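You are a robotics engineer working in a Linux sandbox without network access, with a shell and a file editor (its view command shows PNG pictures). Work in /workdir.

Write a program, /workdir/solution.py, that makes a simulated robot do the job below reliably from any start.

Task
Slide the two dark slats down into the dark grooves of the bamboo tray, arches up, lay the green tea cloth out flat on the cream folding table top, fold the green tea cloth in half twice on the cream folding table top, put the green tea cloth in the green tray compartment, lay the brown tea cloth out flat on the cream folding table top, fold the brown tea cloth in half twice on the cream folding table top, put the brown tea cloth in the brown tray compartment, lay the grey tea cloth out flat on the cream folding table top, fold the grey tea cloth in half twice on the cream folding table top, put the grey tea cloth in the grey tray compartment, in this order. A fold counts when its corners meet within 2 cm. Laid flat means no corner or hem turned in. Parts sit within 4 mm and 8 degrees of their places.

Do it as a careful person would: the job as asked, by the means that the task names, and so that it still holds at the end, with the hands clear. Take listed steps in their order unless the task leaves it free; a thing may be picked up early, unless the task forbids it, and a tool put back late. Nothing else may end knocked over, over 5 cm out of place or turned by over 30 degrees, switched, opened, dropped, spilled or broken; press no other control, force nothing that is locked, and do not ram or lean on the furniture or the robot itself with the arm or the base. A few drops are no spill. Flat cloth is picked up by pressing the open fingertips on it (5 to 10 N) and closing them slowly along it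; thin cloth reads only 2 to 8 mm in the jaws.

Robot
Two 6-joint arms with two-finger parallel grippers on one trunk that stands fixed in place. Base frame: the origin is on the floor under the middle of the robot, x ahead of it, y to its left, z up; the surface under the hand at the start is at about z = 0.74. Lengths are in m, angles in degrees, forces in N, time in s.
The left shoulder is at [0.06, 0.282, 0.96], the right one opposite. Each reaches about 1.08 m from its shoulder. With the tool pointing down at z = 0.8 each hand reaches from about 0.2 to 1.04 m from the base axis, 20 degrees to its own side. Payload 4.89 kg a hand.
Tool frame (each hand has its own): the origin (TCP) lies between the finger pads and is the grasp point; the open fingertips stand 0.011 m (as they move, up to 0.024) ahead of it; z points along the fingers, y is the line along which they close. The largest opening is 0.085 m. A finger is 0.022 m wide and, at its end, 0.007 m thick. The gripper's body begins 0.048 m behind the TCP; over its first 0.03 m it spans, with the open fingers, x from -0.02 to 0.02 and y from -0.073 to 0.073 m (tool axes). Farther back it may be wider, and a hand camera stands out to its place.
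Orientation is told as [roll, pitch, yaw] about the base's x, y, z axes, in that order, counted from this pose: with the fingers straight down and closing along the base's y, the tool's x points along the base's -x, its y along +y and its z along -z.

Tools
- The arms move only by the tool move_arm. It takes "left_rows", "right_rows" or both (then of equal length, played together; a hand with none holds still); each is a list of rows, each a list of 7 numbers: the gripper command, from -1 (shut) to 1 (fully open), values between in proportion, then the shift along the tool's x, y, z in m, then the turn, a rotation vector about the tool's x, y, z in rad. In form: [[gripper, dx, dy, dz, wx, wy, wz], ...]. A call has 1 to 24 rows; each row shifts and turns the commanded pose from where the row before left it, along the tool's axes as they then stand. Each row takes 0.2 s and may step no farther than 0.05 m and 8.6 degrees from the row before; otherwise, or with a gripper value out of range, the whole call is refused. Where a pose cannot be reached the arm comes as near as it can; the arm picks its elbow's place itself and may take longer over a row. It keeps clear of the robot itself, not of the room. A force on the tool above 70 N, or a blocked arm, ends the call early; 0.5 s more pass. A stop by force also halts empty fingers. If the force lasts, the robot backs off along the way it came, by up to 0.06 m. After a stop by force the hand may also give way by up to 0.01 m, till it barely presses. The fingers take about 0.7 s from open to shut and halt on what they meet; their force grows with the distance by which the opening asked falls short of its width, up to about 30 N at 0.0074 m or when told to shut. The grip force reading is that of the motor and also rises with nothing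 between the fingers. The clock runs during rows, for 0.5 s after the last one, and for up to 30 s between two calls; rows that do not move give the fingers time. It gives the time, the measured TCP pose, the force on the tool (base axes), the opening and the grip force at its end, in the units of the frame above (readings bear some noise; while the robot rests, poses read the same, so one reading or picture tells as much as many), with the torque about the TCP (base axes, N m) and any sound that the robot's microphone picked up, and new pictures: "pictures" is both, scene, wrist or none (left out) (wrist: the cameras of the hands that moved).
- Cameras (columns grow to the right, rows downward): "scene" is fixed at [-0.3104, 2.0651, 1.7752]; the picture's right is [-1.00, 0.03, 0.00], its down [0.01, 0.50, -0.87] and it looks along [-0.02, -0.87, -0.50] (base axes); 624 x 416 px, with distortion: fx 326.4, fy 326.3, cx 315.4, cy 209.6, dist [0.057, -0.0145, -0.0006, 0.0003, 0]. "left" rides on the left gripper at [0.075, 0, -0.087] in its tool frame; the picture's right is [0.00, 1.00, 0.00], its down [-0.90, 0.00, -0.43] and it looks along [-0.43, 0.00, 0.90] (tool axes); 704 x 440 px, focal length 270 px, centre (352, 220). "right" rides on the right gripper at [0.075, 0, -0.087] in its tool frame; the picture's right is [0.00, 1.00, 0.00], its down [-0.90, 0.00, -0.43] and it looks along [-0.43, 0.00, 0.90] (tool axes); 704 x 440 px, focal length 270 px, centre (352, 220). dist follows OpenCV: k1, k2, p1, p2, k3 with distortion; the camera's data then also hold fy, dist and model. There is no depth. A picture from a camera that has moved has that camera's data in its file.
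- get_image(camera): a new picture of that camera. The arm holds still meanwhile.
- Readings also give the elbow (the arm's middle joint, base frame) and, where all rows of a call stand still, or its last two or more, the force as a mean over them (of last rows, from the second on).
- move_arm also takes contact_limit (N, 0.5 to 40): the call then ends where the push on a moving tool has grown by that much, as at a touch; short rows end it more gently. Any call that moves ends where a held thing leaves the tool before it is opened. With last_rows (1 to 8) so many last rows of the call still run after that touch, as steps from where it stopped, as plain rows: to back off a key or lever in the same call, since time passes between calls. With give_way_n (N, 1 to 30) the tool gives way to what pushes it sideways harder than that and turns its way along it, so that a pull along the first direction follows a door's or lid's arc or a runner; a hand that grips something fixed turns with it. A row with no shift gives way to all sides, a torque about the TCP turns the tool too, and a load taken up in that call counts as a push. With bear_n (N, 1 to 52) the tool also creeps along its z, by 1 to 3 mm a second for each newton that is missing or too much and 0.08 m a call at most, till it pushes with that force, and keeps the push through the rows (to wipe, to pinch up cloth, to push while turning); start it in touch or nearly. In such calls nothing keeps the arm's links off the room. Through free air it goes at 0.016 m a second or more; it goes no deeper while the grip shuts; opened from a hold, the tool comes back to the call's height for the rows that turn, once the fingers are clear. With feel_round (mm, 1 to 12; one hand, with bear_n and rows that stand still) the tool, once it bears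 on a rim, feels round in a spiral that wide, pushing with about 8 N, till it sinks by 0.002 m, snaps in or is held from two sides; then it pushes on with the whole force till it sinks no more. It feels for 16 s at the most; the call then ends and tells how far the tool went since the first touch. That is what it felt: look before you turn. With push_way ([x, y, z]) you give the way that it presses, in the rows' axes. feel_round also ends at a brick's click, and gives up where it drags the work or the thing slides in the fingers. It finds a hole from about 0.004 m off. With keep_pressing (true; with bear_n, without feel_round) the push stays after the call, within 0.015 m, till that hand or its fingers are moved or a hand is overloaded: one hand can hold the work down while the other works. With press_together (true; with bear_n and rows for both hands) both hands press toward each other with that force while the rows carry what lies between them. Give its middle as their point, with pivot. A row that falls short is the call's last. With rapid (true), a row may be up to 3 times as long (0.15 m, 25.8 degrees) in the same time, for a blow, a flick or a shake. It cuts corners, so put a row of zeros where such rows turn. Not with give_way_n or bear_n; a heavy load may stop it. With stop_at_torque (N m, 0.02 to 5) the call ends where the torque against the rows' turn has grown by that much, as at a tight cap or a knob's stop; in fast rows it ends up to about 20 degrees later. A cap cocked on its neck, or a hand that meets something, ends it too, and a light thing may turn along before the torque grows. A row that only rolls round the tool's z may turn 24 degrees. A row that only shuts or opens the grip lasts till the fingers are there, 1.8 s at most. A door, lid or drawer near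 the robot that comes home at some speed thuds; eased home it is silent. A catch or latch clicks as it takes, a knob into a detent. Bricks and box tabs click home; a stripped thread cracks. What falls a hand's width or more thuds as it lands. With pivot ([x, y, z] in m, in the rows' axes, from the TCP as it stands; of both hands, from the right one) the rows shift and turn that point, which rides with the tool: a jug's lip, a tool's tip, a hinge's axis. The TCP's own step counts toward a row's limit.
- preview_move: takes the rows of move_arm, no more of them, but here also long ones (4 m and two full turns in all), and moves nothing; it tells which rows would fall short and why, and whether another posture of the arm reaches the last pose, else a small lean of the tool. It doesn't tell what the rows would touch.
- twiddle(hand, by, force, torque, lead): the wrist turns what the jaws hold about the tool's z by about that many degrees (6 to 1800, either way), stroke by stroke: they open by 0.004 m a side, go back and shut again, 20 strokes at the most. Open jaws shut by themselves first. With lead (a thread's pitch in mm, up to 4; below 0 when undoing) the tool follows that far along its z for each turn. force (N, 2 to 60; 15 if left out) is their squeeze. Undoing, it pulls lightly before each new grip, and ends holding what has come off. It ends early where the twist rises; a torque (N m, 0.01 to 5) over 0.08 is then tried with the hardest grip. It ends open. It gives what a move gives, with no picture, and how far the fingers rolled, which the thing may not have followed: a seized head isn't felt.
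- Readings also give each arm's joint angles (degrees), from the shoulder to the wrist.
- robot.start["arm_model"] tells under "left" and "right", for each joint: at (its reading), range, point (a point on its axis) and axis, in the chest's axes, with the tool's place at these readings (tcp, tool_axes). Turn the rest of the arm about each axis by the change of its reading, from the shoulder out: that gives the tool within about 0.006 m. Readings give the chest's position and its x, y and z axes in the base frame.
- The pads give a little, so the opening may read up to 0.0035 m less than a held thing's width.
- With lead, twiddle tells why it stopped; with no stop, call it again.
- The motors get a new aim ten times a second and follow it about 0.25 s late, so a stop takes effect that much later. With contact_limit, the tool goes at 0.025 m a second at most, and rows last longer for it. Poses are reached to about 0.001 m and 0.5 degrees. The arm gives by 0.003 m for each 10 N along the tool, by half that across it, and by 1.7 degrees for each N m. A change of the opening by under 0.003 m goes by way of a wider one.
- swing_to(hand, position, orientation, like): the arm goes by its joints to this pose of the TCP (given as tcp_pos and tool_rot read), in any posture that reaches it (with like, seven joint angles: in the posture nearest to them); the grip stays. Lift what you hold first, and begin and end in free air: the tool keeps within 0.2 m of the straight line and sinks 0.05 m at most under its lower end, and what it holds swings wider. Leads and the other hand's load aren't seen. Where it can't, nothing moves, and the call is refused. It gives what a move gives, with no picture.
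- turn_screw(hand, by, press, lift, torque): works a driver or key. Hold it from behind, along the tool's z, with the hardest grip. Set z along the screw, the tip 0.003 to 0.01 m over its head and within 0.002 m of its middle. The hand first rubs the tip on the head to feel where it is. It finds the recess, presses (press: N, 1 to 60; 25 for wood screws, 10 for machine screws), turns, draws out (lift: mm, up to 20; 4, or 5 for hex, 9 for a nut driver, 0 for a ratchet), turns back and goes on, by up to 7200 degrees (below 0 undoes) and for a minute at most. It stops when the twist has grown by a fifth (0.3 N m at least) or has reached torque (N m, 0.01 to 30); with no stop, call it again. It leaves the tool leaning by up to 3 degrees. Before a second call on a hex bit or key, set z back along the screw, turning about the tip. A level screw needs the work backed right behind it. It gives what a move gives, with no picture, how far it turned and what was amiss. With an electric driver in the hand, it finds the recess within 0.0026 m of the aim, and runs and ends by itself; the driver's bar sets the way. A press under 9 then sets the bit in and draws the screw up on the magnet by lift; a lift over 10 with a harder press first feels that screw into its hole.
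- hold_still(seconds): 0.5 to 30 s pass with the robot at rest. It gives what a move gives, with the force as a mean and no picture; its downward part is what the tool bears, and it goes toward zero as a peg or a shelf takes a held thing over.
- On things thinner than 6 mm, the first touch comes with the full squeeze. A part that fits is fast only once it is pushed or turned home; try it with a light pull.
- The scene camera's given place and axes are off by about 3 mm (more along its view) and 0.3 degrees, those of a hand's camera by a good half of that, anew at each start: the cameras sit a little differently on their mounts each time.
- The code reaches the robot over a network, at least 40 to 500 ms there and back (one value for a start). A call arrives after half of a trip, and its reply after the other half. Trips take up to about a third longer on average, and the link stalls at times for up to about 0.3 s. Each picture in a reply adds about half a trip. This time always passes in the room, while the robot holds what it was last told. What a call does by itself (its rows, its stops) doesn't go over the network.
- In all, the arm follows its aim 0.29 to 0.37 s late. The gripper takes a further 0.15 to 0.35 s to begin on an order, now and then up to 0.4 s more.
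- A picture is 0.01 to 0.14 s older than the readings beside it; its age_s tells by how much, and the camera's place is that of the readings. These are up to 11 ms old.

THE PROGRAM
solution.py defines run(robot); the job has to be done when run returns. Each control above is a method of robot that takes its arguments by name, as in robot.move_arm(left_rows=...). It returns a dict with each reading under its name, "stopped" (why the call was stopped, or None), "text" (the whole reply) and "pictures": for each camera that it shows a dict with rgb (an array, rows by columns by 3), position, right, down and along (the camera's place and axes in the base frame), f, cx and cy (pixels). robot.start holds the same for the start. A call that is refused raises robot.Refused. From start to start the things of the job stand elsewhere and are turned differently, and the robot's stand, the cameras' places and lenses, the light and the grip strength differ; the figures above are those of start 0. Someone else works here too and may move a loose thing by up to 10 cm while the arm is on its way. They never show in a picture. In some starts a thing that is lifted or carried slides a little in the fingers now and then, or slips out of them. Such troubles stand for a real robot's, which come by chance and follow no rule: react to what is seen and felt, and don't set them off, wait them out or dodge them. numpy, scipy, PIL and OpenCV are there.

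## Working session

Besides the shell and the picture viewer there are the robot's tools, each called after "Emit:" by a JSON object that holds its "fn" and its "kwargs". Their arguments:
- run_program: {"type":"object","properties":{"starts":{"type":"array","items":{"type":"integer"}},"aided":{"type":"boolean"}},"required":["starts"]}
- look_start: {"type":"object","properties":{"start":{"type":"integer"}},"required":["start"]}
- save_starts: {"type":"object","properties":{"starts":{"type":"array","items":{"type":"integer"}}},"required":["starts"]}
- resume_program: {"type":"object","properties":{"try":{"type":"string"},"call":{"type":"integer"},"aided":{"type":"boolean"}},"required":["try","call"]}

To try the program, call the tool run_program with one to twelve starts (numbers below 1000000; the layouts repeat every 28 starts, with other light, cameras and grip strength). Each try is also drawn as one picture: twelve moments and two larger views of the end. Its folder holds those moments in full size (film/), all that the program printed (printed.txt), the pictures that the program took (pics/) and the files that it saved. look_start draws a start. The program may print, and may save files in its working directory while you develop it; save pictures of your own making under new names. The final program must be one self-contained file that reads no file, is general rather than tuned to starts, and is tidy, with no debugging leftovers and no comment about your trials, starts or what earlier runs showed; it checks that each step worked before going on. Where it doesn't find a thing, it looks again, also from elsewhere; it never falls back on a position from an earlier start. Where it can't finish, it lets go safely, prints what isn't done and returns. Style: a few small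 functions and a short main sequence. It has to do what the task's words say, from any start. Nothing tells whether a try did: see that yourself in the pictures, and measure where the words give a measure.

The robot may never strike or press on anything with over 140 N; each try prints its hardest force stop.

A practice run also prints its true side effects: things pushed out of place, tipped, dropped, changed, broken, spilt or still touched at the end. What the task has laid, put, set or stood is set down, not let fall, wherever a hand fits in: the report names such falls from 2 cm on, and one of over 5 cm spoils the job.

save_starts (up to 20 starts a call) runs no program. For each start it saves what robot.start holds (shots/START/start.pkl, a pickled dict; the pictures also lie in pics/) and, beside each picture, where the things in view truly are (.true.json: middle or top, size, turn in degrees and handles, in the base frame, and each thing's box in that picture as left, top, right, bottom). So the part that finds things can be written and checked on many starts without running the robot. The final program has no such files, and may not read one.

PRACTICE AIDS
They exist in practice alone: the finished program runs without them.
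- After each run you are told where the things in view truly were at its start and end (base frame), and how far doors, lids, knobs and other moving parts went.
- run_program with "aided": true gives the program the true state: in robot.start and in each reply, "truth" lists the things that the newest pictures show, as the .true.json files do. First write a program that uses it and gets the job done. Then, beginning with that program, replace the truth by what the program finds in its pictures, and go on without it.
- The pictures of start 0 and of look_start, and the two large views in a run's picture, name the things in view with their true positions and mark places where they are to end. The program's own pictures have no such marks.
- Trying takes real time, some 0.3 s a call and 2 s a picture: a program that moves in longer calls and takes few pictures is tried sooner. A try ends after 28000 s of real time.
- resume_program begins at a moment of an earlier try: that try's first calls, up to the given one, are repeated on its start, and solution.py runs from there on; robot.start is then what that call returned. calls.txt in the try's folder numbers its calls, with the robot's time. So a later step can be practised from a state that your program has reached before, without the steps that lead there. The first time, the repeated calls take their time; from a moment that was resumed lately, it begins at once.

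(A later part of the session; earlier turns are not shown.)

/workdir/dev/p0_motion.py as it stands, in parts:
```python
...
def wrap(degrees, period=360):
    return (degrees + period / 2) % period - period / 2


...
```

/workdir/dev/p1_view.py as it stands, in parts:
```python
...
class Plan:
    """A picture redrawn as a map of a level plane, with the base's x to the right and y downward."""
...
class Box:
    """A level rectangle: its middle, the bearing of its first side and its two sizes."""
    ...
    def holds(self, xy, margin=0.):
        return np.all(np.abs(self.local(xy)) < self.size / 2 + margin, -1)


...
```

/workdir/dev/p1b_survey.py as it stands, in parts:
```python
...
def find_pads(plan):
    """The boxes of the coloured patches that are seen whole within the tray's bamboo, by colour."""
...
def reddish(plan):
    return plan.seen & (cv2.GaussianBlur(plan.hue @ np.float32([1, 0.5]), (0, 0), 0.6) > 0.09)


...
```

```bash
cd /workdir; cat dev/p4_cloth.py; cat dev/e10.py dev/e12.py dev/e13.py
```

```text
# ---------------------------------------------------------------- handling cloth

PINCH = 0.035                       # the opening with which cloth is pinched up
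INSET = 0.007                       # of the fingertips from its edge
HOLDING = 0.0012                    # the least opening with cloth in the jaws
HANG = 0.36                         # the height at which a cloth held by a corner is off the table
RANDOM = np.random.default_rng(0)


def clear_of(box, height, hand, p, gap):
    middles, radii = balls(hand, p, gap)
    aside = np.linalg.norm(np.maximum(0, np.abs(box.local(middles[:, :2])) - box.size / 2), axis=1)
    above = middles[:, 2] - TABLE_Z
    return np.all((np.hypot(aside, np.maximum(0, above - height)) > radii + 0.002) & (above > radii - 0.004))


def tilted(xy, yaw, tilt):
    """The pose in which both fingertips touch the table at xy, leaning that far along their width."""
    edge = 0.011 * np.sign(tilt) * min(1, abs(tilt) / 10)
    return pose(xy + edge * np.cos(np.radians(tilt)) * heading(yaw), edge * np.sin(np.radians(tilt)), yaw,
                tilt * heading(yaw))


def table_pose(scene, hand, xy, yaw):
    """The most upright pose with that yaw whose two fingertips touch the table at xy, or None."""
    outward = np.sign(heading(yaw) @ (xy - SHOULDER[hand][:2]))
    for tilt in outward * np.arange(0, 40, 3):
        p = tilted(xy, yaw, tilt)
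        if reaches(hand, raised(p, 0.01)):
            return p if all(clear_of(box, 0.04, hand, p, PINCH + 0.006) for box in (scene.basket, scene.shelf)) else None


def table_poses(scene, hand, place, ridge):
    """(cost, pose) for each way round in which the hand can pinch up a ridge of nearly that bearing."""
    found = []
    for yaw in wrap(ridge, 180) + np.array([-180, 0, 180]):
        options = [(np.inf, None)]
        for turn in sorted(range(-60, 61, 10), key=abs):
            p = table_pose(scene, hand, place(yaw + turn), yaw + turn) if abs(turn) / 2 < options[-1][0] else None
            if p is not None and abs(turn) / 2 + np.hypot(*p[4:]) < options[-1][0]:
                options.append((abs(turn) / 2 + np.hypot(*p[4:]), p))
        found += options[1:][-1:]
    return found


def tip_poses(scene, hand, cloth, tip, ridge):
    return table_poses(scene, hand, lambda yaw: cloth.pinch_place(tip.xy, yaw + 90, PINCH, INSET), ridge)


def shifted(p, by, height=0.):
    return p + np.r_[by, height, 0, 0, 0]


def holding(arms, hands):
    return [hand for hand in hands if arms.width(hand) > HOLDING]


def press(arms, gaps, slides, force):
    """Keeps the fingertips pressed on the table while they open or shut and slide by these steps."""
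    paths = {hand: [arms.aim[hand] + np.r_[step, 0, 0.1 * (k % 2), 0, 0] for k, step in enumerate(steps)]
             for hand, steps in slides.items()}
    arms.play(paths, dict.fromkeys(paths, gaps), bear_n=force)


def approach(arms, goals, gap):
    arms.travel(goals, dict.fromkeys(goals, gap), clear=0.07)
    arms.move({hand: [raised(p, 0.025), raised(p, 0.004)] for hand, p in goals.items()}, step=0.03)


def give(goals, hand):
    """The way in which a closing hand yields towards the other one, so that the cloth between them isn't stretched."""
    line = unit(np.mean([p[:2] for p in goals.values()], 0) - goals[hand][:2])
    return line * abs(line @ heading(goals[hand][3] + 90))


def pinch(arms, goals, inward=None, gap=None, force=7):
    """Presses the open fingertips on the cloth and closes them slowly; gives the hands that then hold it."""
    gap = gap or PINCH
    approach(arms, goals, gap)
    empty = list(goals)
    for retry in range(3):
        if retry:
            arms.play({hand: [arms.aim[hand]] * 3 for hand in empty}, dict.fromkeys(empty, gap))
            deeper = {hand: 0.004 * retry * heading(inward[hand]) if inward else (0, 0) for hand in empty}
            arms.move({hand: [shifted(goals[hand], deeper[hand], height) for height in (0.02, 0.004)] for hand in empty})
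        gaps = np.r_[[gap] * 4, np.linspace(gap, 0, int(gap / 0.004)), 0, 0]
        closed = 0.3 * (gap - np.r_[gap, gap, gaps[:-2]])
        press(arms, gaps, {hand: np.outer(closed, give(goals, hand)) for hand in empty}, min(10, force + 1.5 * retry))
        arms.move({hand: [raised(arms.aim[hand], 0.025)] for hand in empty}, rest=1)
        log('pinch', retry, {h: round(arms.width(h) * 1000, 1) for h in empty})  #dbg
        empty = [hand for hand in goals if arms.width(hand) <= HOLDING]
        if not empty:
            break
    return holding(arms, goals)


def lay_path(end, way, length, run=0.):
    """The slope along which hanging cloth is lowered, so that it trails behind the hand and is dragged by run."""
    slope = [(length + 0.025 + run, length + 0.02), (length - 0.01 + 0.3 * run, length - 0.02),
             (0.48 * length, 0.52 * length), (0.025, 0.04), (-0.004, 0.018), (0, 0.004)]
    return [shifted(end, -back * way, height) for back, height in slope]


def lay(arms, paths):
    if any(np.linalg.norm(in_reach(hand, path[0])[:3] - arms.aim[hand][:3]) > 0.03 for hand, path in paths.items()):
        if not arms.move({hand: path[:1] for hand, path in paths.items()}):
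            return False
    return arms.move(paths, step=0.03)


def let_go(arms, hands, gap=0.035):
    arms.play({hand: [raised(arms.aim[hand], 0.002)] * 4 for hand in hands}, dict.fromkeys(hands, gap))


def smooth_out(arms, hands):
    """Opens the fingers along the cloth, which spreads what they had pinched up."""
    gaps = np.r_[0, 0, 0, np.linspace(0, PINCH + 0.008, 7)[1:], [PINCH + 0.008] * 2]
    held = {hand: arms.aim[hand] for hand in hands}
    press(arms, gaps, {hand: np.outer(np.r_[0, 0, gaps[:-2]] / -2, give(held, hand)) for hand in hands}, 2.5)


def hang(arms, scene, hand, inward=None):
    """Lifts the cloth till it hangs free from that hand; gives the path for laying it out towards the front."""
    here, way = arms.aim[hand], scene.spot.angle + 75
    end = pose(scene.spot.place(0.04, 0.1), 0.002, here[3] if inward is None else here[3] + way + 180 - inward + FACE)
    azimuth = arm_plane(hand, end)[0]
    end[3] = azimuth + wrap(end[3] - azimuth)
    path = lay_path(end, heading(way), HANG - 0.04)
    path[0] = raised(path[0], 0.04)
    arms.move({hand: [pose(here, HANG, here[3], here[4:]), path[0]]})
    return path


def drag(arms, hand, path):
    """Lays the hanging cloth out along the path; gives a list with the held corner's place and score."""
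    laid = lay(arms, {hand: path})
    let_go(arms, [hand])
    return [(path[-1], 1.)] if laid else []


def put_down(arms, scene):
    """Lowers whatever the hands still hold on to the free part of the table."""
    hands = [hand for hand in holding(arms, SHOULDER) if arms.gap[hand] == 0]
    if len(hands) == 1:
        arms.travel({hand: scene.park[hand] for hand in SHOULDER if hand not in hands})
        return drag(arms, hands[0], hang(arms, scene, hands[0]))
    if hands:
        ends = laid_poses(scene, arms.aim, 0)
        swing(arms, {hand: raised(p, 0.15) for hand, p in ends.items()}, 0.02)
        arms.move({hand: [raised(p, 0.012)] for hand, p in ends.items()})
        let_go(arms, hands)
    return []


def laid_poses(scene, held, sense):
    """Where the two hands end if they lay the cloth down towards the table's front (1) or its back (-1)."""
    span, turn = dist(*held.values()), scene.spot.angle - wrap(bearing(held['left'] - held['right']) - 90) - 90
    return {hand: pose(scene.spot.place(along - 0.085, sense * (SIDE / 2 - 0.02)), 0.001, held[hand][3] + turn)
            for hand, along in (('right', 0), ('left', span))}


def swing(arms, ends, height):
    """Takes the two hands up and over to their poses, keeping the distance between them."""
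    held = dict(arms.aim)
    span, angle = dist(*held.values()), bearing(held['left'] - held['right'])
    turn = wrap(bearing(ends['left'] - ends['right']) - angle)
    ways = {hand: [raised(p, height)] for hand, p in held.items()}
    for share in np.linspace(0.25, 1, 4):
        right, left = (ways[hand][0] + share * (ends[hand] - ways[hand][0]) for hand in ('right', 'left'))
        left[:2] = right[:2] + span * heading(angle + share * turn)
        ways['right'].append(right)
        ways['left'].append(left)
    return arms.move(ways)


def over_edge(scene, path):
    """The path with a start from which the cloth's lower hem is drawn over the table's front edge."""
    out = scene.table.size[1] / 2 + 0.035 - scene.table.local(path[-1][:2])[1]
    way = scene.table.axes[1]
    return [shifted(path[-1], back * way, height) for back, height in
            ((out, SIDE), (out, SIDE - 0.11), (0.13, 0.11))] + path[-3:]


def spread(arms, scene, sense):
    """With the cloth in both hands: lifts it, pulls its upper edge taut and lays it down."""
    way, along = sense * scene.spot.axes[1], scene.spot.axes[0]
    ends = laid_poses(scene, arms.aim, sense)
    log('sense', sense, [round(wrap(p[3] - scene.spot.angle, 180)) for p in ends.values()])  #dbg
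    if not swing(arms, {hand: shifted(end, -0.24 * way, SIDE + 0.01) for hand, end in ends.items()}, 0.16):
        return None
    span = dist(*arms.aim.values())
    if (arms.force('right') - arms.force('left'))[:2] @ along < 4:
        arms.move({'left': [shifted(arms.aim['left'], (0.33 - span) * along)], 'right': [arms.aim['right']]},
                  step=0.005, contact_limit=2.5)
    if len(holding(arms, SHOULDER)) < 2:
        return None
    span = dist(arms.where('left'), arms.where('right')) - 0.008
    if SHAKE: snap(arms)  #dbg
    log('span', span)  #dbg
    ends['left'][:2] = ends['right'][:2] + span * along
    paths = {hand: lay_path(end, way, SIDE - 0.02, 0.06) for hand, end in ends.items()}
    if sense < 0 and span < SIDE - 0.01 and EDGE:
        paths = {hand: over_edge(scene, path) for hand, path in paths.items()}
    if not lay(arms, paths):
        return None
    smooth_out(arms, ends)
    return ends


def look_at_cloth(arms, scene, xy=None, height=0.46):
    xy = scene.spot.place(0.025, -0.03) if xy is None else xy
    for _ in range(2):
        plan = look(arms, 'left', xy, height, scene.spot.angle - 180, 0.3, others={'right': scene.park['right']})
        free = (scene.table.holds(plan.xy, -0.004) & (scene.basket.local(plan.xy)[..., 0] < -BASKET[0] / 2 - 0.004)
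                & (scene.shelf.local(plan.xy)[..., 0] > scene.shelf.size[0] / 2 + 0.004))
        cloth = Cloth(plan, plan.dyed(scene.colour) & free & ~plan.tint('blue'))
        pickle.dump({k: vars(getattr(scene, k)) for k in ('table', 'basket', 'spot', 'shelf')} | {'colour': scene.colour}, open(plan.name + '.scene', 'wb'))  #dbg
        draw(plan.name, cloth); log(plan.name, 'area', cloth.area / SIDE ** 2)  #dbg
        if cloth.outline is None or plan.seen[grown(cloth.mask, 4)].all():
            break
        xy, height = box_round(cloth.outline, 0).centre + 0.02 * scene.spot.axes[0], 0.52
    return cloth


def pair_worth(cloth, a, b):
    """How sure it is that these two points are neighbouring corners of the cloth."""
    span, (low, high) = dist(a.xy, b.xy), sorted((a.score, b.score))
    hem = np.clip(2 - cloth.bow(a, b) / 0.012, 0, 1) * np.clip((span - 0.7 * SIDE) / (0.2 * SIDE), 0, 1)
    return (low + (0.5 + hem) * high) * (0.15 < span < SIDE + 0.02)


def hem_points(cloth, corner):
    """Points on the two hems that meet in the tip farthest from that corner, a hand's width from the tip if possible."""
    far = cloth.point(np.argmax(np.linalg.norm(cloth.outline - corner.xy, axis=1)))
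    found = [far]
    for way in (1, -1):
        points = [cloth.point((far.index + way * k) % len(cloth.outline)) for k in range(5, 200, 5)]
        straight = list(takewhile(lambda point: cloth.bow(far, point) < 0.008 and dist(point.xy, far.xy) < 0.14, points))
        found += straight[-5:-4]
    return sorted(found, key=lambda point: -dist(point.xy, far.xy))


def pair_poses(scene, cloth, a, b):
    """The two tips by hand, the poses for pinching them up and the sense in which the cloth is then laid; or None."""
    tips = dict(zip(('right', 'left'), (a, b) if (b.xy - a.xy) @ heading(scene.spot.angle + 45) > 0 else (b, a)))
    across = heading(bearing(tips['left'].xy - tips['right'].xy) - 90)
    sense = np.sign((cloth.plan.xy[cloth.mask].mean(0) - tips['right'].xy) @ across)
    ridge = lambda tip: tip.inward if STYLE == 0 and 75 < tip.angle < 110 else bearing(across)
    options = []
    for (cost, right), (more, left) in product(*(tip_poses(scene, hand, cloth, tip, ridge(tip)) for hand, tip in tips.items())):
        goals = {'right': right, 'left': left}
        ends = laid_poses(scene, goals, sense)
        room = min(room_between(goals, PINCH), room_between(ends, 0.) + 0.01)
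        if room > 0.005 and all(abs(p[3] - arm_plane(hand, p)[0]) < 165 for hand, p in ends.items()):
            options.append((cost + more - 200 * min(room, 0.04) + 0.03 * (abs(right[3] - 45) + abs(left[3] + 135)), goals))
    return (tips, min(options, key=lambda option: option[0])[1], sense) if options else None


def choose_pair(scene, cloth, tips, is_cone):
    """pair_poses of the two tips most like neighbouring corners, else of a corner just laid and a hem point."""
    is_open = cloth.area > 0.75 * SIDE ** 2
    options = []
    for a, b in combinations(tips, 2):
        worth = pair_worth(cloth, a, b)
        found = worth > 1.2 and (is_open or not (a.held and b.held)) and pair_poses(scene, cloth, a, b)
        if found:
            options.append((worth + 0.2 * (found[2] < 0) - 0.5 * (a.held and b.held) + 0.1 * RANDOM.normal(), found))
    best = max(options, key=lambda option: option[0], default=(0, None))
    log('worth', best[0])  #dbg
    held = [tip for tip in tips if tip.held]
    if is_cone and held and not is_open and not (best[1] and min(tip.score for tip in best[1][0].values()) > 0.5):
        log('CONE')  #dbg
        return next(filter(None, (pair_poses(scene, cloth, held[0], point) for point in hem_points(cloth, held[0]))), best[1])
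    return best[1]


def lift_by_one(arms, scene, cloth, tips):
    """Hangs the cloth up by its plainest corner and lays it out; gives what drag gives."""
    for tip in sorted(tips, key=lambda tip: 0.1 * RANDOM.normal() - tip.score + 0.5 * tip.held + tip.angle / 500):
        for hand in ('right', 'left'):
            options = tip_poses(scene, hand, cloth, tip, tip.inward + 90 * (tip.angle < 68))
            if options:
                goal = min(options, key=lambda option: option[0] + 0.03 * abs(option[1][3] - arms.aim[hand][3]))[1]
                draw(cloth.plan.name, cloth, [goal], tips); log('single', hand, tip.score)  #dbg
                if hand == 'right':
                    arms.travel({'left': scene.park['left']})
                if not pinch(arms, {hand: goal}, {hand: tip.inward}):
                    return []
                return [(place, tip.score) for place, _ in drag(arms, hand, hang(arms, scene, hand, tip.inward))]
    raise Trouble('the cloth lies out of reach')


def lift_by_two(arms, scene, tips, goals, sense):
    """Lifts the cloth by two tips and lays it down again; gives where they then lie, each with its score."""
    log('pair', [(round(float(t.score), 2), round(t.angle)) for t in tips.values()], sense)  #dbg
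    ends = len(pinch(arms, goals, {hand: tip.inward for hand, tip in tips.items()})) == 2 and spread(arms, scene, sense)
    return [(ends[hand], tips[hand].score) for hand in ends] if ends else put_down(arms, scene)


def edge_poses(scene, places):
    """Poses at these two places, with the fingers closing across the line between them and the cameras outward."""
    angle = bearing(places['left'] - places['right'])
    goals = {hand: table_pose(scene, hand, xy, angle - 180 * (hand == 'left')) for hand, xy in places.items()}
    return None if any(p is None for p in goals.values()) else goals


def pull_straight(arms, scene, cloth, sense):
    """Draws the cloth along by the corners that lie opposite its laid edge, which unrolls what is turned under."""
    box, corners = cloth.corners(scene.spot.angle)
    pair = (corners[3], corners[2]) if sense > 0 else (corners[0], corners[1])
    goals = edge_poses(scene, {hand: tip.xy + 0.022 * heading(tip.inward) for hand, tip in zip(('right', 'left'), pair)})
    if goals:
        draw(cloth.plan.name, cloth, list(goals.values())); log('pull')  #dbg
        approach(arms, goals, 0.)
        steps = np.r_[0, 0, 0, np.linspace(0, 1, 7)]
        press(arms, 0., {hand: np.outer(steps, box.place(side * 0.003, -sense * 0.04) - box.centre)
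                         for hand, side in (('right', -1), ('left', 1))}, 3)


def bad_corners(cloth, angle, slack=0.):
    """The numbers of the corners that are turned in or crumpled, the worst first."""
    box, corners = cloth.corners(angle)
    middle = cloth.plan.xy[cloth.mask].mean(0)
    bad = [k for k, tip in enumerate(corners) if tip.angle > 106 + 6 * slack or dist(tip.xy, middle) < 0.625 * SIDE
           or cloth.corner_fit(tip.xy, tip.inward)[0] < 0.85 - 0.2 * slack]
    return sorted(bad, key=lambda k: dist(corners[k].xy, middle))


def is_flat(cloth, angle, slack):
    box, corners = cloth.corners(angle)
    sides = [dist(corners[k].xy, corners[k - 1].xy) for k in range(4)]
    log('flat?', np.array(sides), np.array([c.angle for c in corners]).round(), box.size, box.angle)  #dbg
    return (cloth.area > (0.945 - 0.015 * slack) * SIDE ** 2 and min(sides) > SIDE - 0.018 - 0.002 * slack
            and not bad_corners(cloth, angle, slack))


def flatten(arms, scene, laid):
    """Lifts and lays the cloth by ever better points till it lies flat; gives what is then seen of it."""
    tries, close_calls, sense = 0, 0, 0
    for _ in range(40):
        cloth = look_at_cloth(arms, scene)
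        if cloth.outline is None:
            return None
        share = cloth.area / SIDE ** 2
        if is_flat(cloth, scene.spot.angle, min(1, close_calls / 6)):
            return cloth
        if arms.reply['time_s'] > EASY and share > 0.9: log('EASY'); return cloth  #dbg
        check_time(arms)  #dbg
        close_calls += share > 0.9
        if sense and share > 0.82:
            pull_straight(arms, scene, cloth, sense)
            laid, sense = [(shifted(place, -sense * 0.03 * scene.spot.axes[1]), score) for place, score in laid], 0
            continue
        tips = cloth.sharp_points()
        for place, score in laid:
            tip = min(tips, key=lambda tip: dist(tip.xy, place))
            if dist(tip.xy, place) < 0.06:
                tip.held, tip.score = True, max(tip.score, 0.6 * score)
        global SHAKE; SHAKE = share > 0.72  #dbg
        tries = 0 if share > 0.75 else tries + 1
        choice = tries <= 3 and choose_pair(scene, cloth, tips, len(laid) == 1)
        if choice:
            draw(cloth.plan.name, cloth, list(choice[1].values()), tips)  #dbg
            laid = lift_by_two(arms, scene, *choice)
            sense = choice[2] if len(laid) == 2 else 0
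        else:
            laid, tries, sense = lift_by_one(arms, scene, cloth, tips), 0, 0
    raise Trouble('the cloth does not come to lie flat')


class Scene:
    def __init__(s, st):
        t = truth(st, 'cream folding table top')[0]; s.table = Box(t['top'], 45, t['size'])
        t = truth(st, 'bamboo tray')[0]; s.tray = Box(t['centre'], 45 + wrap(t['yaw'] - 45, 90), (0.182, 0.502))
        s.heaps = {c: np.array(truth(st, c + ' tea cloth')[0]['centre'][:2]) for c in ('green', 'brown', 'grey')}
        s.compartments = {c: np.array(truth(st, c + ' tray compartment')[0]['top'][:2]) for c in s.heaps}

LEANS = (0, 18); FACE = 0; EDGE = True; ALONG = (0.13, 0.13)

def run(robot):
    global CAP, EASY, FACE, STYLE, ALONG, EDGE
    A = Arms(robot); sc = Scene(robot.start); st = START()
    n = ORDER.index(st); CAP = 330; EASY = 250
    FACE = 180 * (n % 2); STYLE = (2, 0)[n // 2 % 2]
    log('FACE', FACE, 'STYLE', STYLE, time.ctime())
    plan_work(sc)
    A.travel({'right': sc.park['right']})
    gone = set()
    try:
        find_basket(A, sc, sc.heaps['brown']); slide_basket(A, sc, sc.near, 1, 0.1)
        for k in range(3):
            sc.colour = colour = ('green', 'brown', 'grey')[(n // 4 + k) % 3]
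            ALONG = [0.13 if 'green' in g else 0.055 for g in (gone, gone | {colour})]; gone.add(colour)
            check_time(A); laid = fetch(A, sc)
            while True:
                check_time(A)
                c = flatten(A, sc, laid); laid = []
                if c is None: return
                log('FLAT', A.reply['time_s'])
                if not fold_first(A, sc, c): continue
                c = look_at_cloth(A, sc, sc.spot.place(0, 0.02), 0.36)
                if not is_rectangle(c, 45, (0.245, 0.1225)) and c.area > 0.6 * SIDE ** 2: continue
                log('HALF', A.reply['time_s'])
                if not fold_second(A, sc, c): continue
                c = look_at_cloth(A, sc, sc.spot.place(-0.02, 0.02), 0.28)
                if is_rectangle(c, 45, (0.1225, 0.1225)) or c.area < 0.4 * SIDE ** 2: break
            log('QUARTER', A.reply['time_s'])
            if take_folded(A, sc, c): A.picture('right'); put_in_tray(A, sc)
            look(A, 'right', sc.compartments[colour], 0.26, 45, 0.15, 0.012); log('PLACED', A.reply['time_s'])
    except (Cap, Trouble) as e:
        log('END', repr(e))
    log(time.ctime())
ORDER = [0, 3, 5, 7, 8, 10, 11, 13, 14, 18, 21, 26]

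class Scene: pass

def run(robot):
    A = Arms(robot); sc = Scene()
    try:
        find_tray(A, sc); log('TRAY', sc.tray.centre, sc.tray.angle, sc.places)
        for v in (-PITCH / 2, PITCH / 2):
            seat_slat(A, sc, v); log('SEATED', A.reply['time_s'])
        find_table(A, sc); log('TABLE', sc.table.angle, sc.table.place(0, 0.345) @ heading(135))
        print('done')
    except Trouble as e:
        print(e)

class Scene: pass

def run(robot):
    A = Arms(robot); sc = Scene(); rng = np.random.default_rng(START())
    find_tray(A, sc)
    along = -PITCH / 2
    sight_tray(A, sc, along); slat = sight_slat(A, sc)
    grip = pose(slat.centre, SLAT_GRIP, slat.angle)
    take_slat(A, grip); off = slat_in_hand(A); log('inhand', off * 1000)
    t = sc.tray
    place = pose(t.place(0, along - off[1]), 0.032, t.angle)
    A.move({'right': [raised(place, 0.045)]}, step=0.035)
    for k in range(9):
        d = rng.uniform(-2, 2, 2) * 0.001 * (k > 0); var = (k + START()) % 3
        aim = shifted(place, d @ t.axes)
        A.move({'right': [raised(aim, 0.033)]}, step=0.03, rest=1); A.aim['right'] = A.where('right')
        A.move({'right': [raised(aim, 0.031)]}, step=0.03, rest=1); A.aim['right'] = A.where('right')
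        t0 = A.reply['time_s']; e = t.axes @ (A.where('right') - place)[:2] * 1000
        r = robot.get_image(camera='right'); s = min(truth(r, 'dark slat'), key=lambda s: dist(s['centre'], aim)); tr = truth(r, 'bamboo tray')[0]
        te = t.axes @ (np.array(s['centre'][:2]) - tr['centre'][:2]) - (0, along)
        ok = A.move({'right': [raised(aim, 0.012)]}, step=0.002, contact_limit=10 if var == 0 else 3)
        h1 = A.where('right')[2] - TABLE_Z
        if not ok and var == 1:
            A.play({'right': [shifted(A.aim['right'], 0.0018 * min(1, (j + 1) / 8) * heading(50 * j)) for j in range(16)]}, bear_n=4)
        if not ok and var == 2:
            A.play({'right': [A.aim['right']]}, bear_n=8, feel_round=3); log('TEXT', A.reply['text'][:400].replace('\n', ' '))
        h2 = A.where('right')[2] - TABLE_Z
        if h2 < 0.048: A.play({'right': [A.aim['right']] * 10}, bear_n=8)
        r = robot.get_image(camera='right'); s = min(truth(r, 'dark slat'), key=lambda s: dist(s['centre'], aim))
        log('CYCLE', var, 'e', e.round(1), 'true', (te * 1000).round(1), ok, 'h', h1, h2, A.where('right')[2] - TABLE_Z, 'foot', s['foot_top_z'][0], 'tilt', s['tilt'], 'dt', A.reply['time_s'] - t0, 'F', A.force('right'))
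        if k < 8: A.move({'right': [pose(A.aim['right'], 0.066, t.angle)]}, step=0.008)
        if not has_slat(A): log('LOST'); return
    A.grip(['right'], SLAT_GAP); A.move({'right': [raised(A.aim['right'], 0.05)]})
```

View /workdir/start0/pics/000_scene.png

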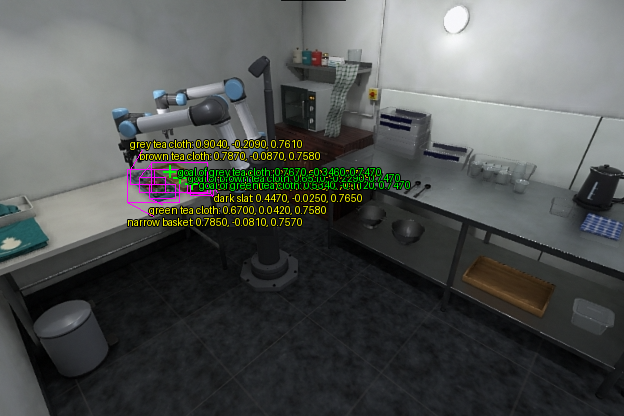

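```bash
cd /workdir; cat pk.py; ls runs/016_start119 runs/017_start133 | head -60; ls runs/016_start119/pics | tail -8
```

```text
import sys,glob,pickle,numpy as np
from PIL import Image,ImageDraw
cols,w=int(sys.argv[1]),int(sys.argv[2]); h=w*440//704
fs=[f for a in sys.argv[3:] for f in sorted(glob.glob(f'/workdir/runs/{a}*.pkl'))]
W=Image.new('RGB',(cols*w,(len(fs)+cols-1)//cols*h))
for i,f in enumerate(fs):
    a=pickle.load(open(f,'rb'))['pic']['rgb'].astype(float); a=np.clip(a*215/np.percentile(a,97),0,255).astype(np.uint8)
    im=Image.fromarray(a).resize((w,h),Image.LANCZOS); ImageDraw.Draw(im).text((2,2),f[14:-4],fill=(255,255,0)); W.paste(im,(i%cols*w,i//cols*h))
W.save('/workdir/v/a.jpg',quality=88)
runs/016_start119:
calls.txt
film
film.png
k001_right.pkl
k002_right.pkl
k003_right.pkl
k004_right.pkl
k005_right.pkl
k006_right.pkl
k007_right.pkl
k008_right.pkl
k009_right.pkl
k010_right.pkl
k011_right.pkl
k012_right.pkl
k013_right.pkl
k014_right.pkl
log.txt
pics
printed.txt
solution.py

runs/017_start133:
calls.txt
film
film.png
k001_right.pkl
k002_right.pkl
k003_right.pkl
k004_right.pkl
k005_held.pkl
log.txt
pics
printed.txt
solution.py
108_right.json
108_right.png
110_right.json
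110_right.png
112_right.json
112_right.png
115_right.json
115_right.png
```

```bash
cd /workdir; python3 pk.py 3 480 '016_start119/k00[1-9]' '016_start119/k01[0-4]' '017_start133/k005'
```

```text
(no output)
```

View /workdir/v/a.jpg

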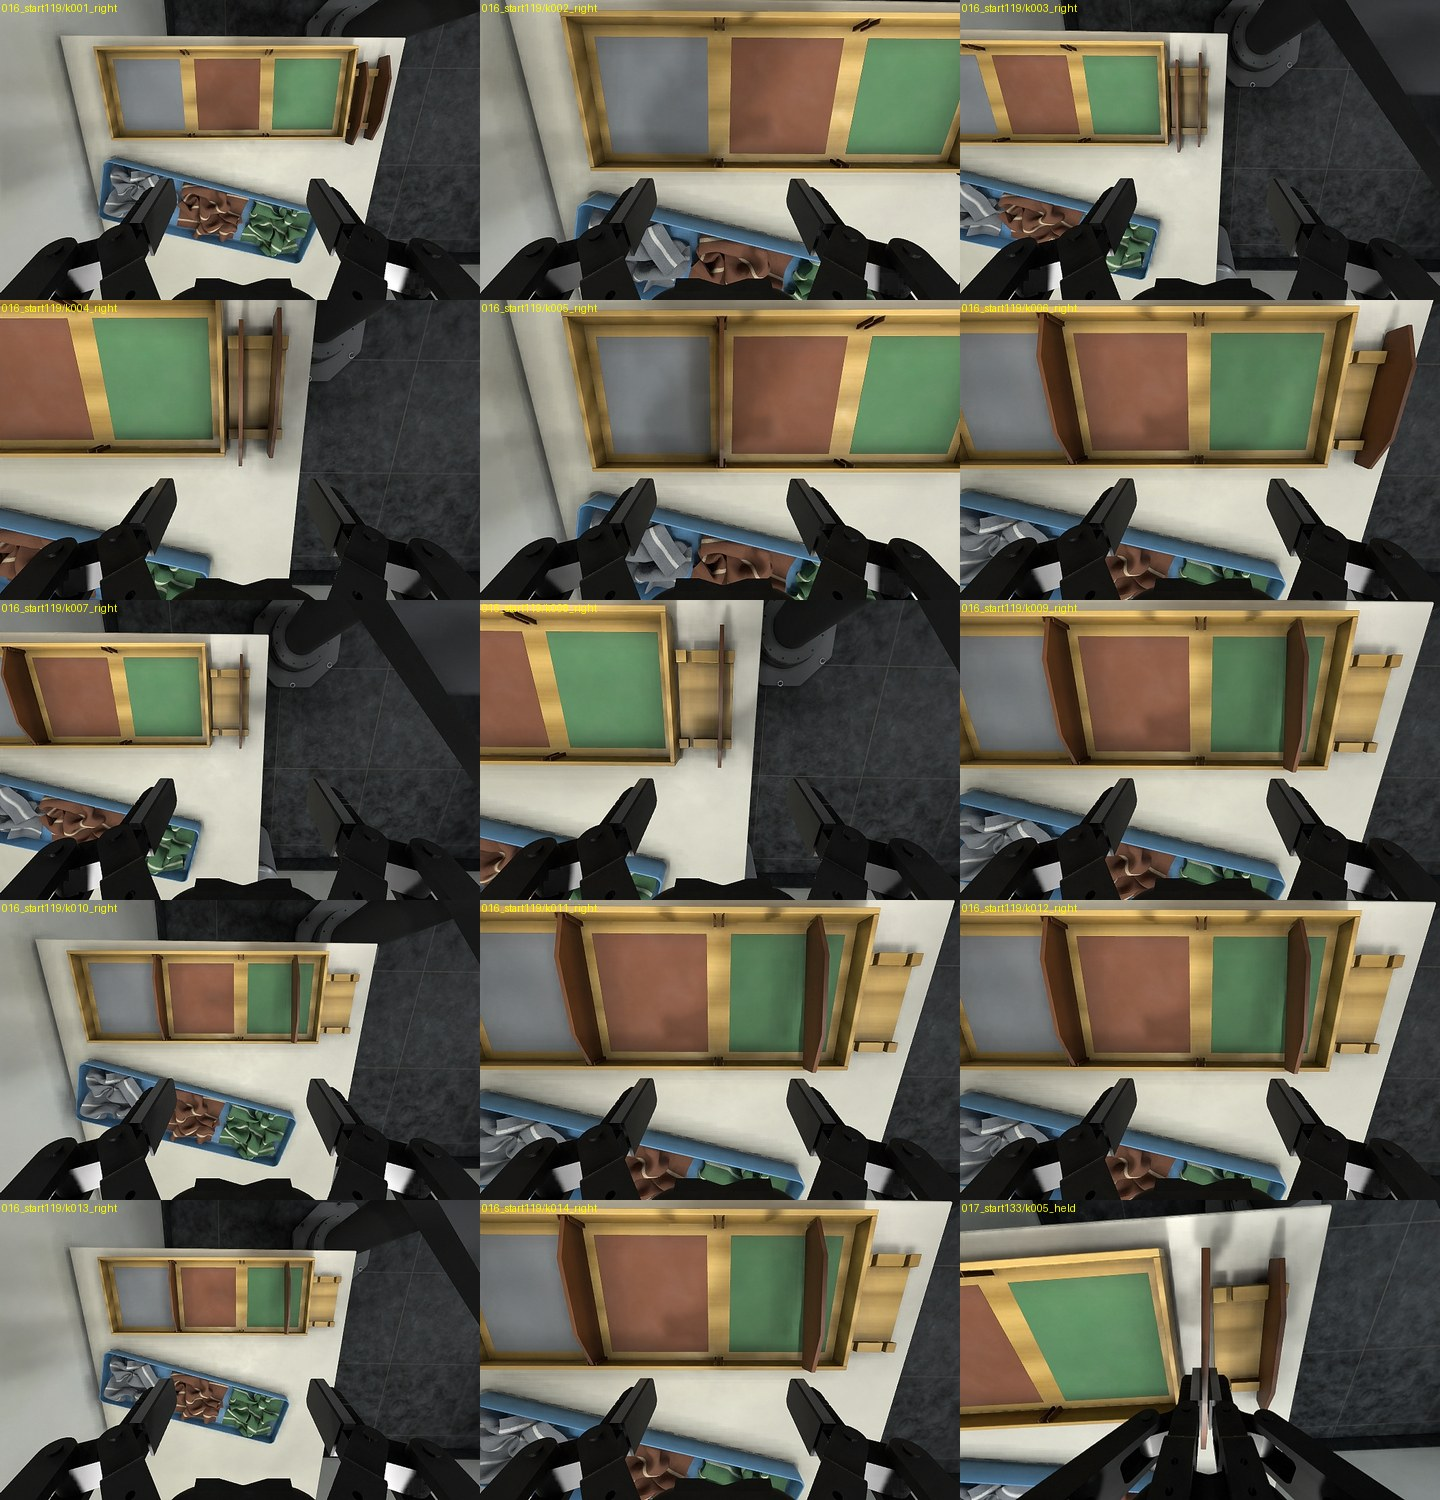

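```bash
cd /workdir; cat > lib.py <<'E'
import glob,pickle,time,sys,os,json
src=''.join(open(f).read() for f in sorted(glob.glob('/workdir/dev/p[0-9]*.py')))
src='\n'.join(l for l in src.split('\n') if '#dbg' not in l)
exec(compile(src,'src','exec'))
np.set_printoptions(precision=3, suppress=True, linewidth=200)
def load(f,**kw):
    d=pickle.load(open(f,'rb')); cov=np.unpackbits(d['cov']).reshape(440,704)
    xy,half,level,cell=d['args']; a=dict(centre=xy,half=half,height=level,cell=cell); a.update(kw)
    p=Plan(d['pic'],cov,**a); p.pic=d['pic']; return p
class Scene: pass
E
python3 - <<'E'
exec(open('/workdir/lib.py').read())
for f in sorted(glob.glob('runs/016_start*/k005_right.pkl')):
    p=load(f); pads=find_pads(p)
    if 'brown' not in pads: continue
    b=pads['brown']; m=b.holds(p.xy,-0.01)
    c=p.origin+len(p.xy)*p.cell/2; t=Box(c,45+wrap(b.angle-45,90),(0.1,0.03))
    s=t.holds(p.xy)&reddish(p)&~b.holds(p.xy,0.002)
    s=ndimage.binary_erosion(s,iterations=2)
    if s.sum()<20: continue
    print(f[5:18],'pad',np.median(p.hue[m],0),np.percentile(p.dark[m],[2,50,98]),'slat',s.sum(),np.median(p.hue[s],0),np.percentile(p.dark[s],[10,50,90]))
E
```

```text
016_start114/ pad [ 0.393 -0.182] [0.479 0.564 0.93 ] slat 371 [ 0.342 -0.225] [0.656 0.847 1.01 ]
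016_start116/ pad [ 0.399 -0.177] [0.497 0.592 0.939] slat 342 [ 0.339 -0.223] [0.734 0.855 1.045]
016_start119/ pad [ 0.39  -0.187] [0.661 0.766 1.078] slat 331 [ 0.341 -0.231] [0.861 1.014 1.107]
016_start120/ pad [ 0.396 -0.181] [0.678 0.779 1.137] slat 343 [ 0.337 -0.225] [0.869 1.017 1.156]
016_start122/ pad [ 0.385 -0.17 ] [0.623 0.733 1.012] slat 341 [ 0.338 -0.229] [0.857 0.973 1.071]
016_start127/ pad [ 0.408 -0.186] [0.461 0.551 0.922] slat 402 [ 0.352 -0.237] [0.647 0.852 0.977]
016_start129/ pad [ 0.391 -0.197] [0.639 0.729 1.042] slat 309 [ 0.33  -0.225] [0.854 0.926 1.058]
016_start130/ pad [ 0.388 -0.196] [0.721 0.807 1.19 ] slat 298 [ 0.326 -0.212] [0.945 1.049 1.247]
```

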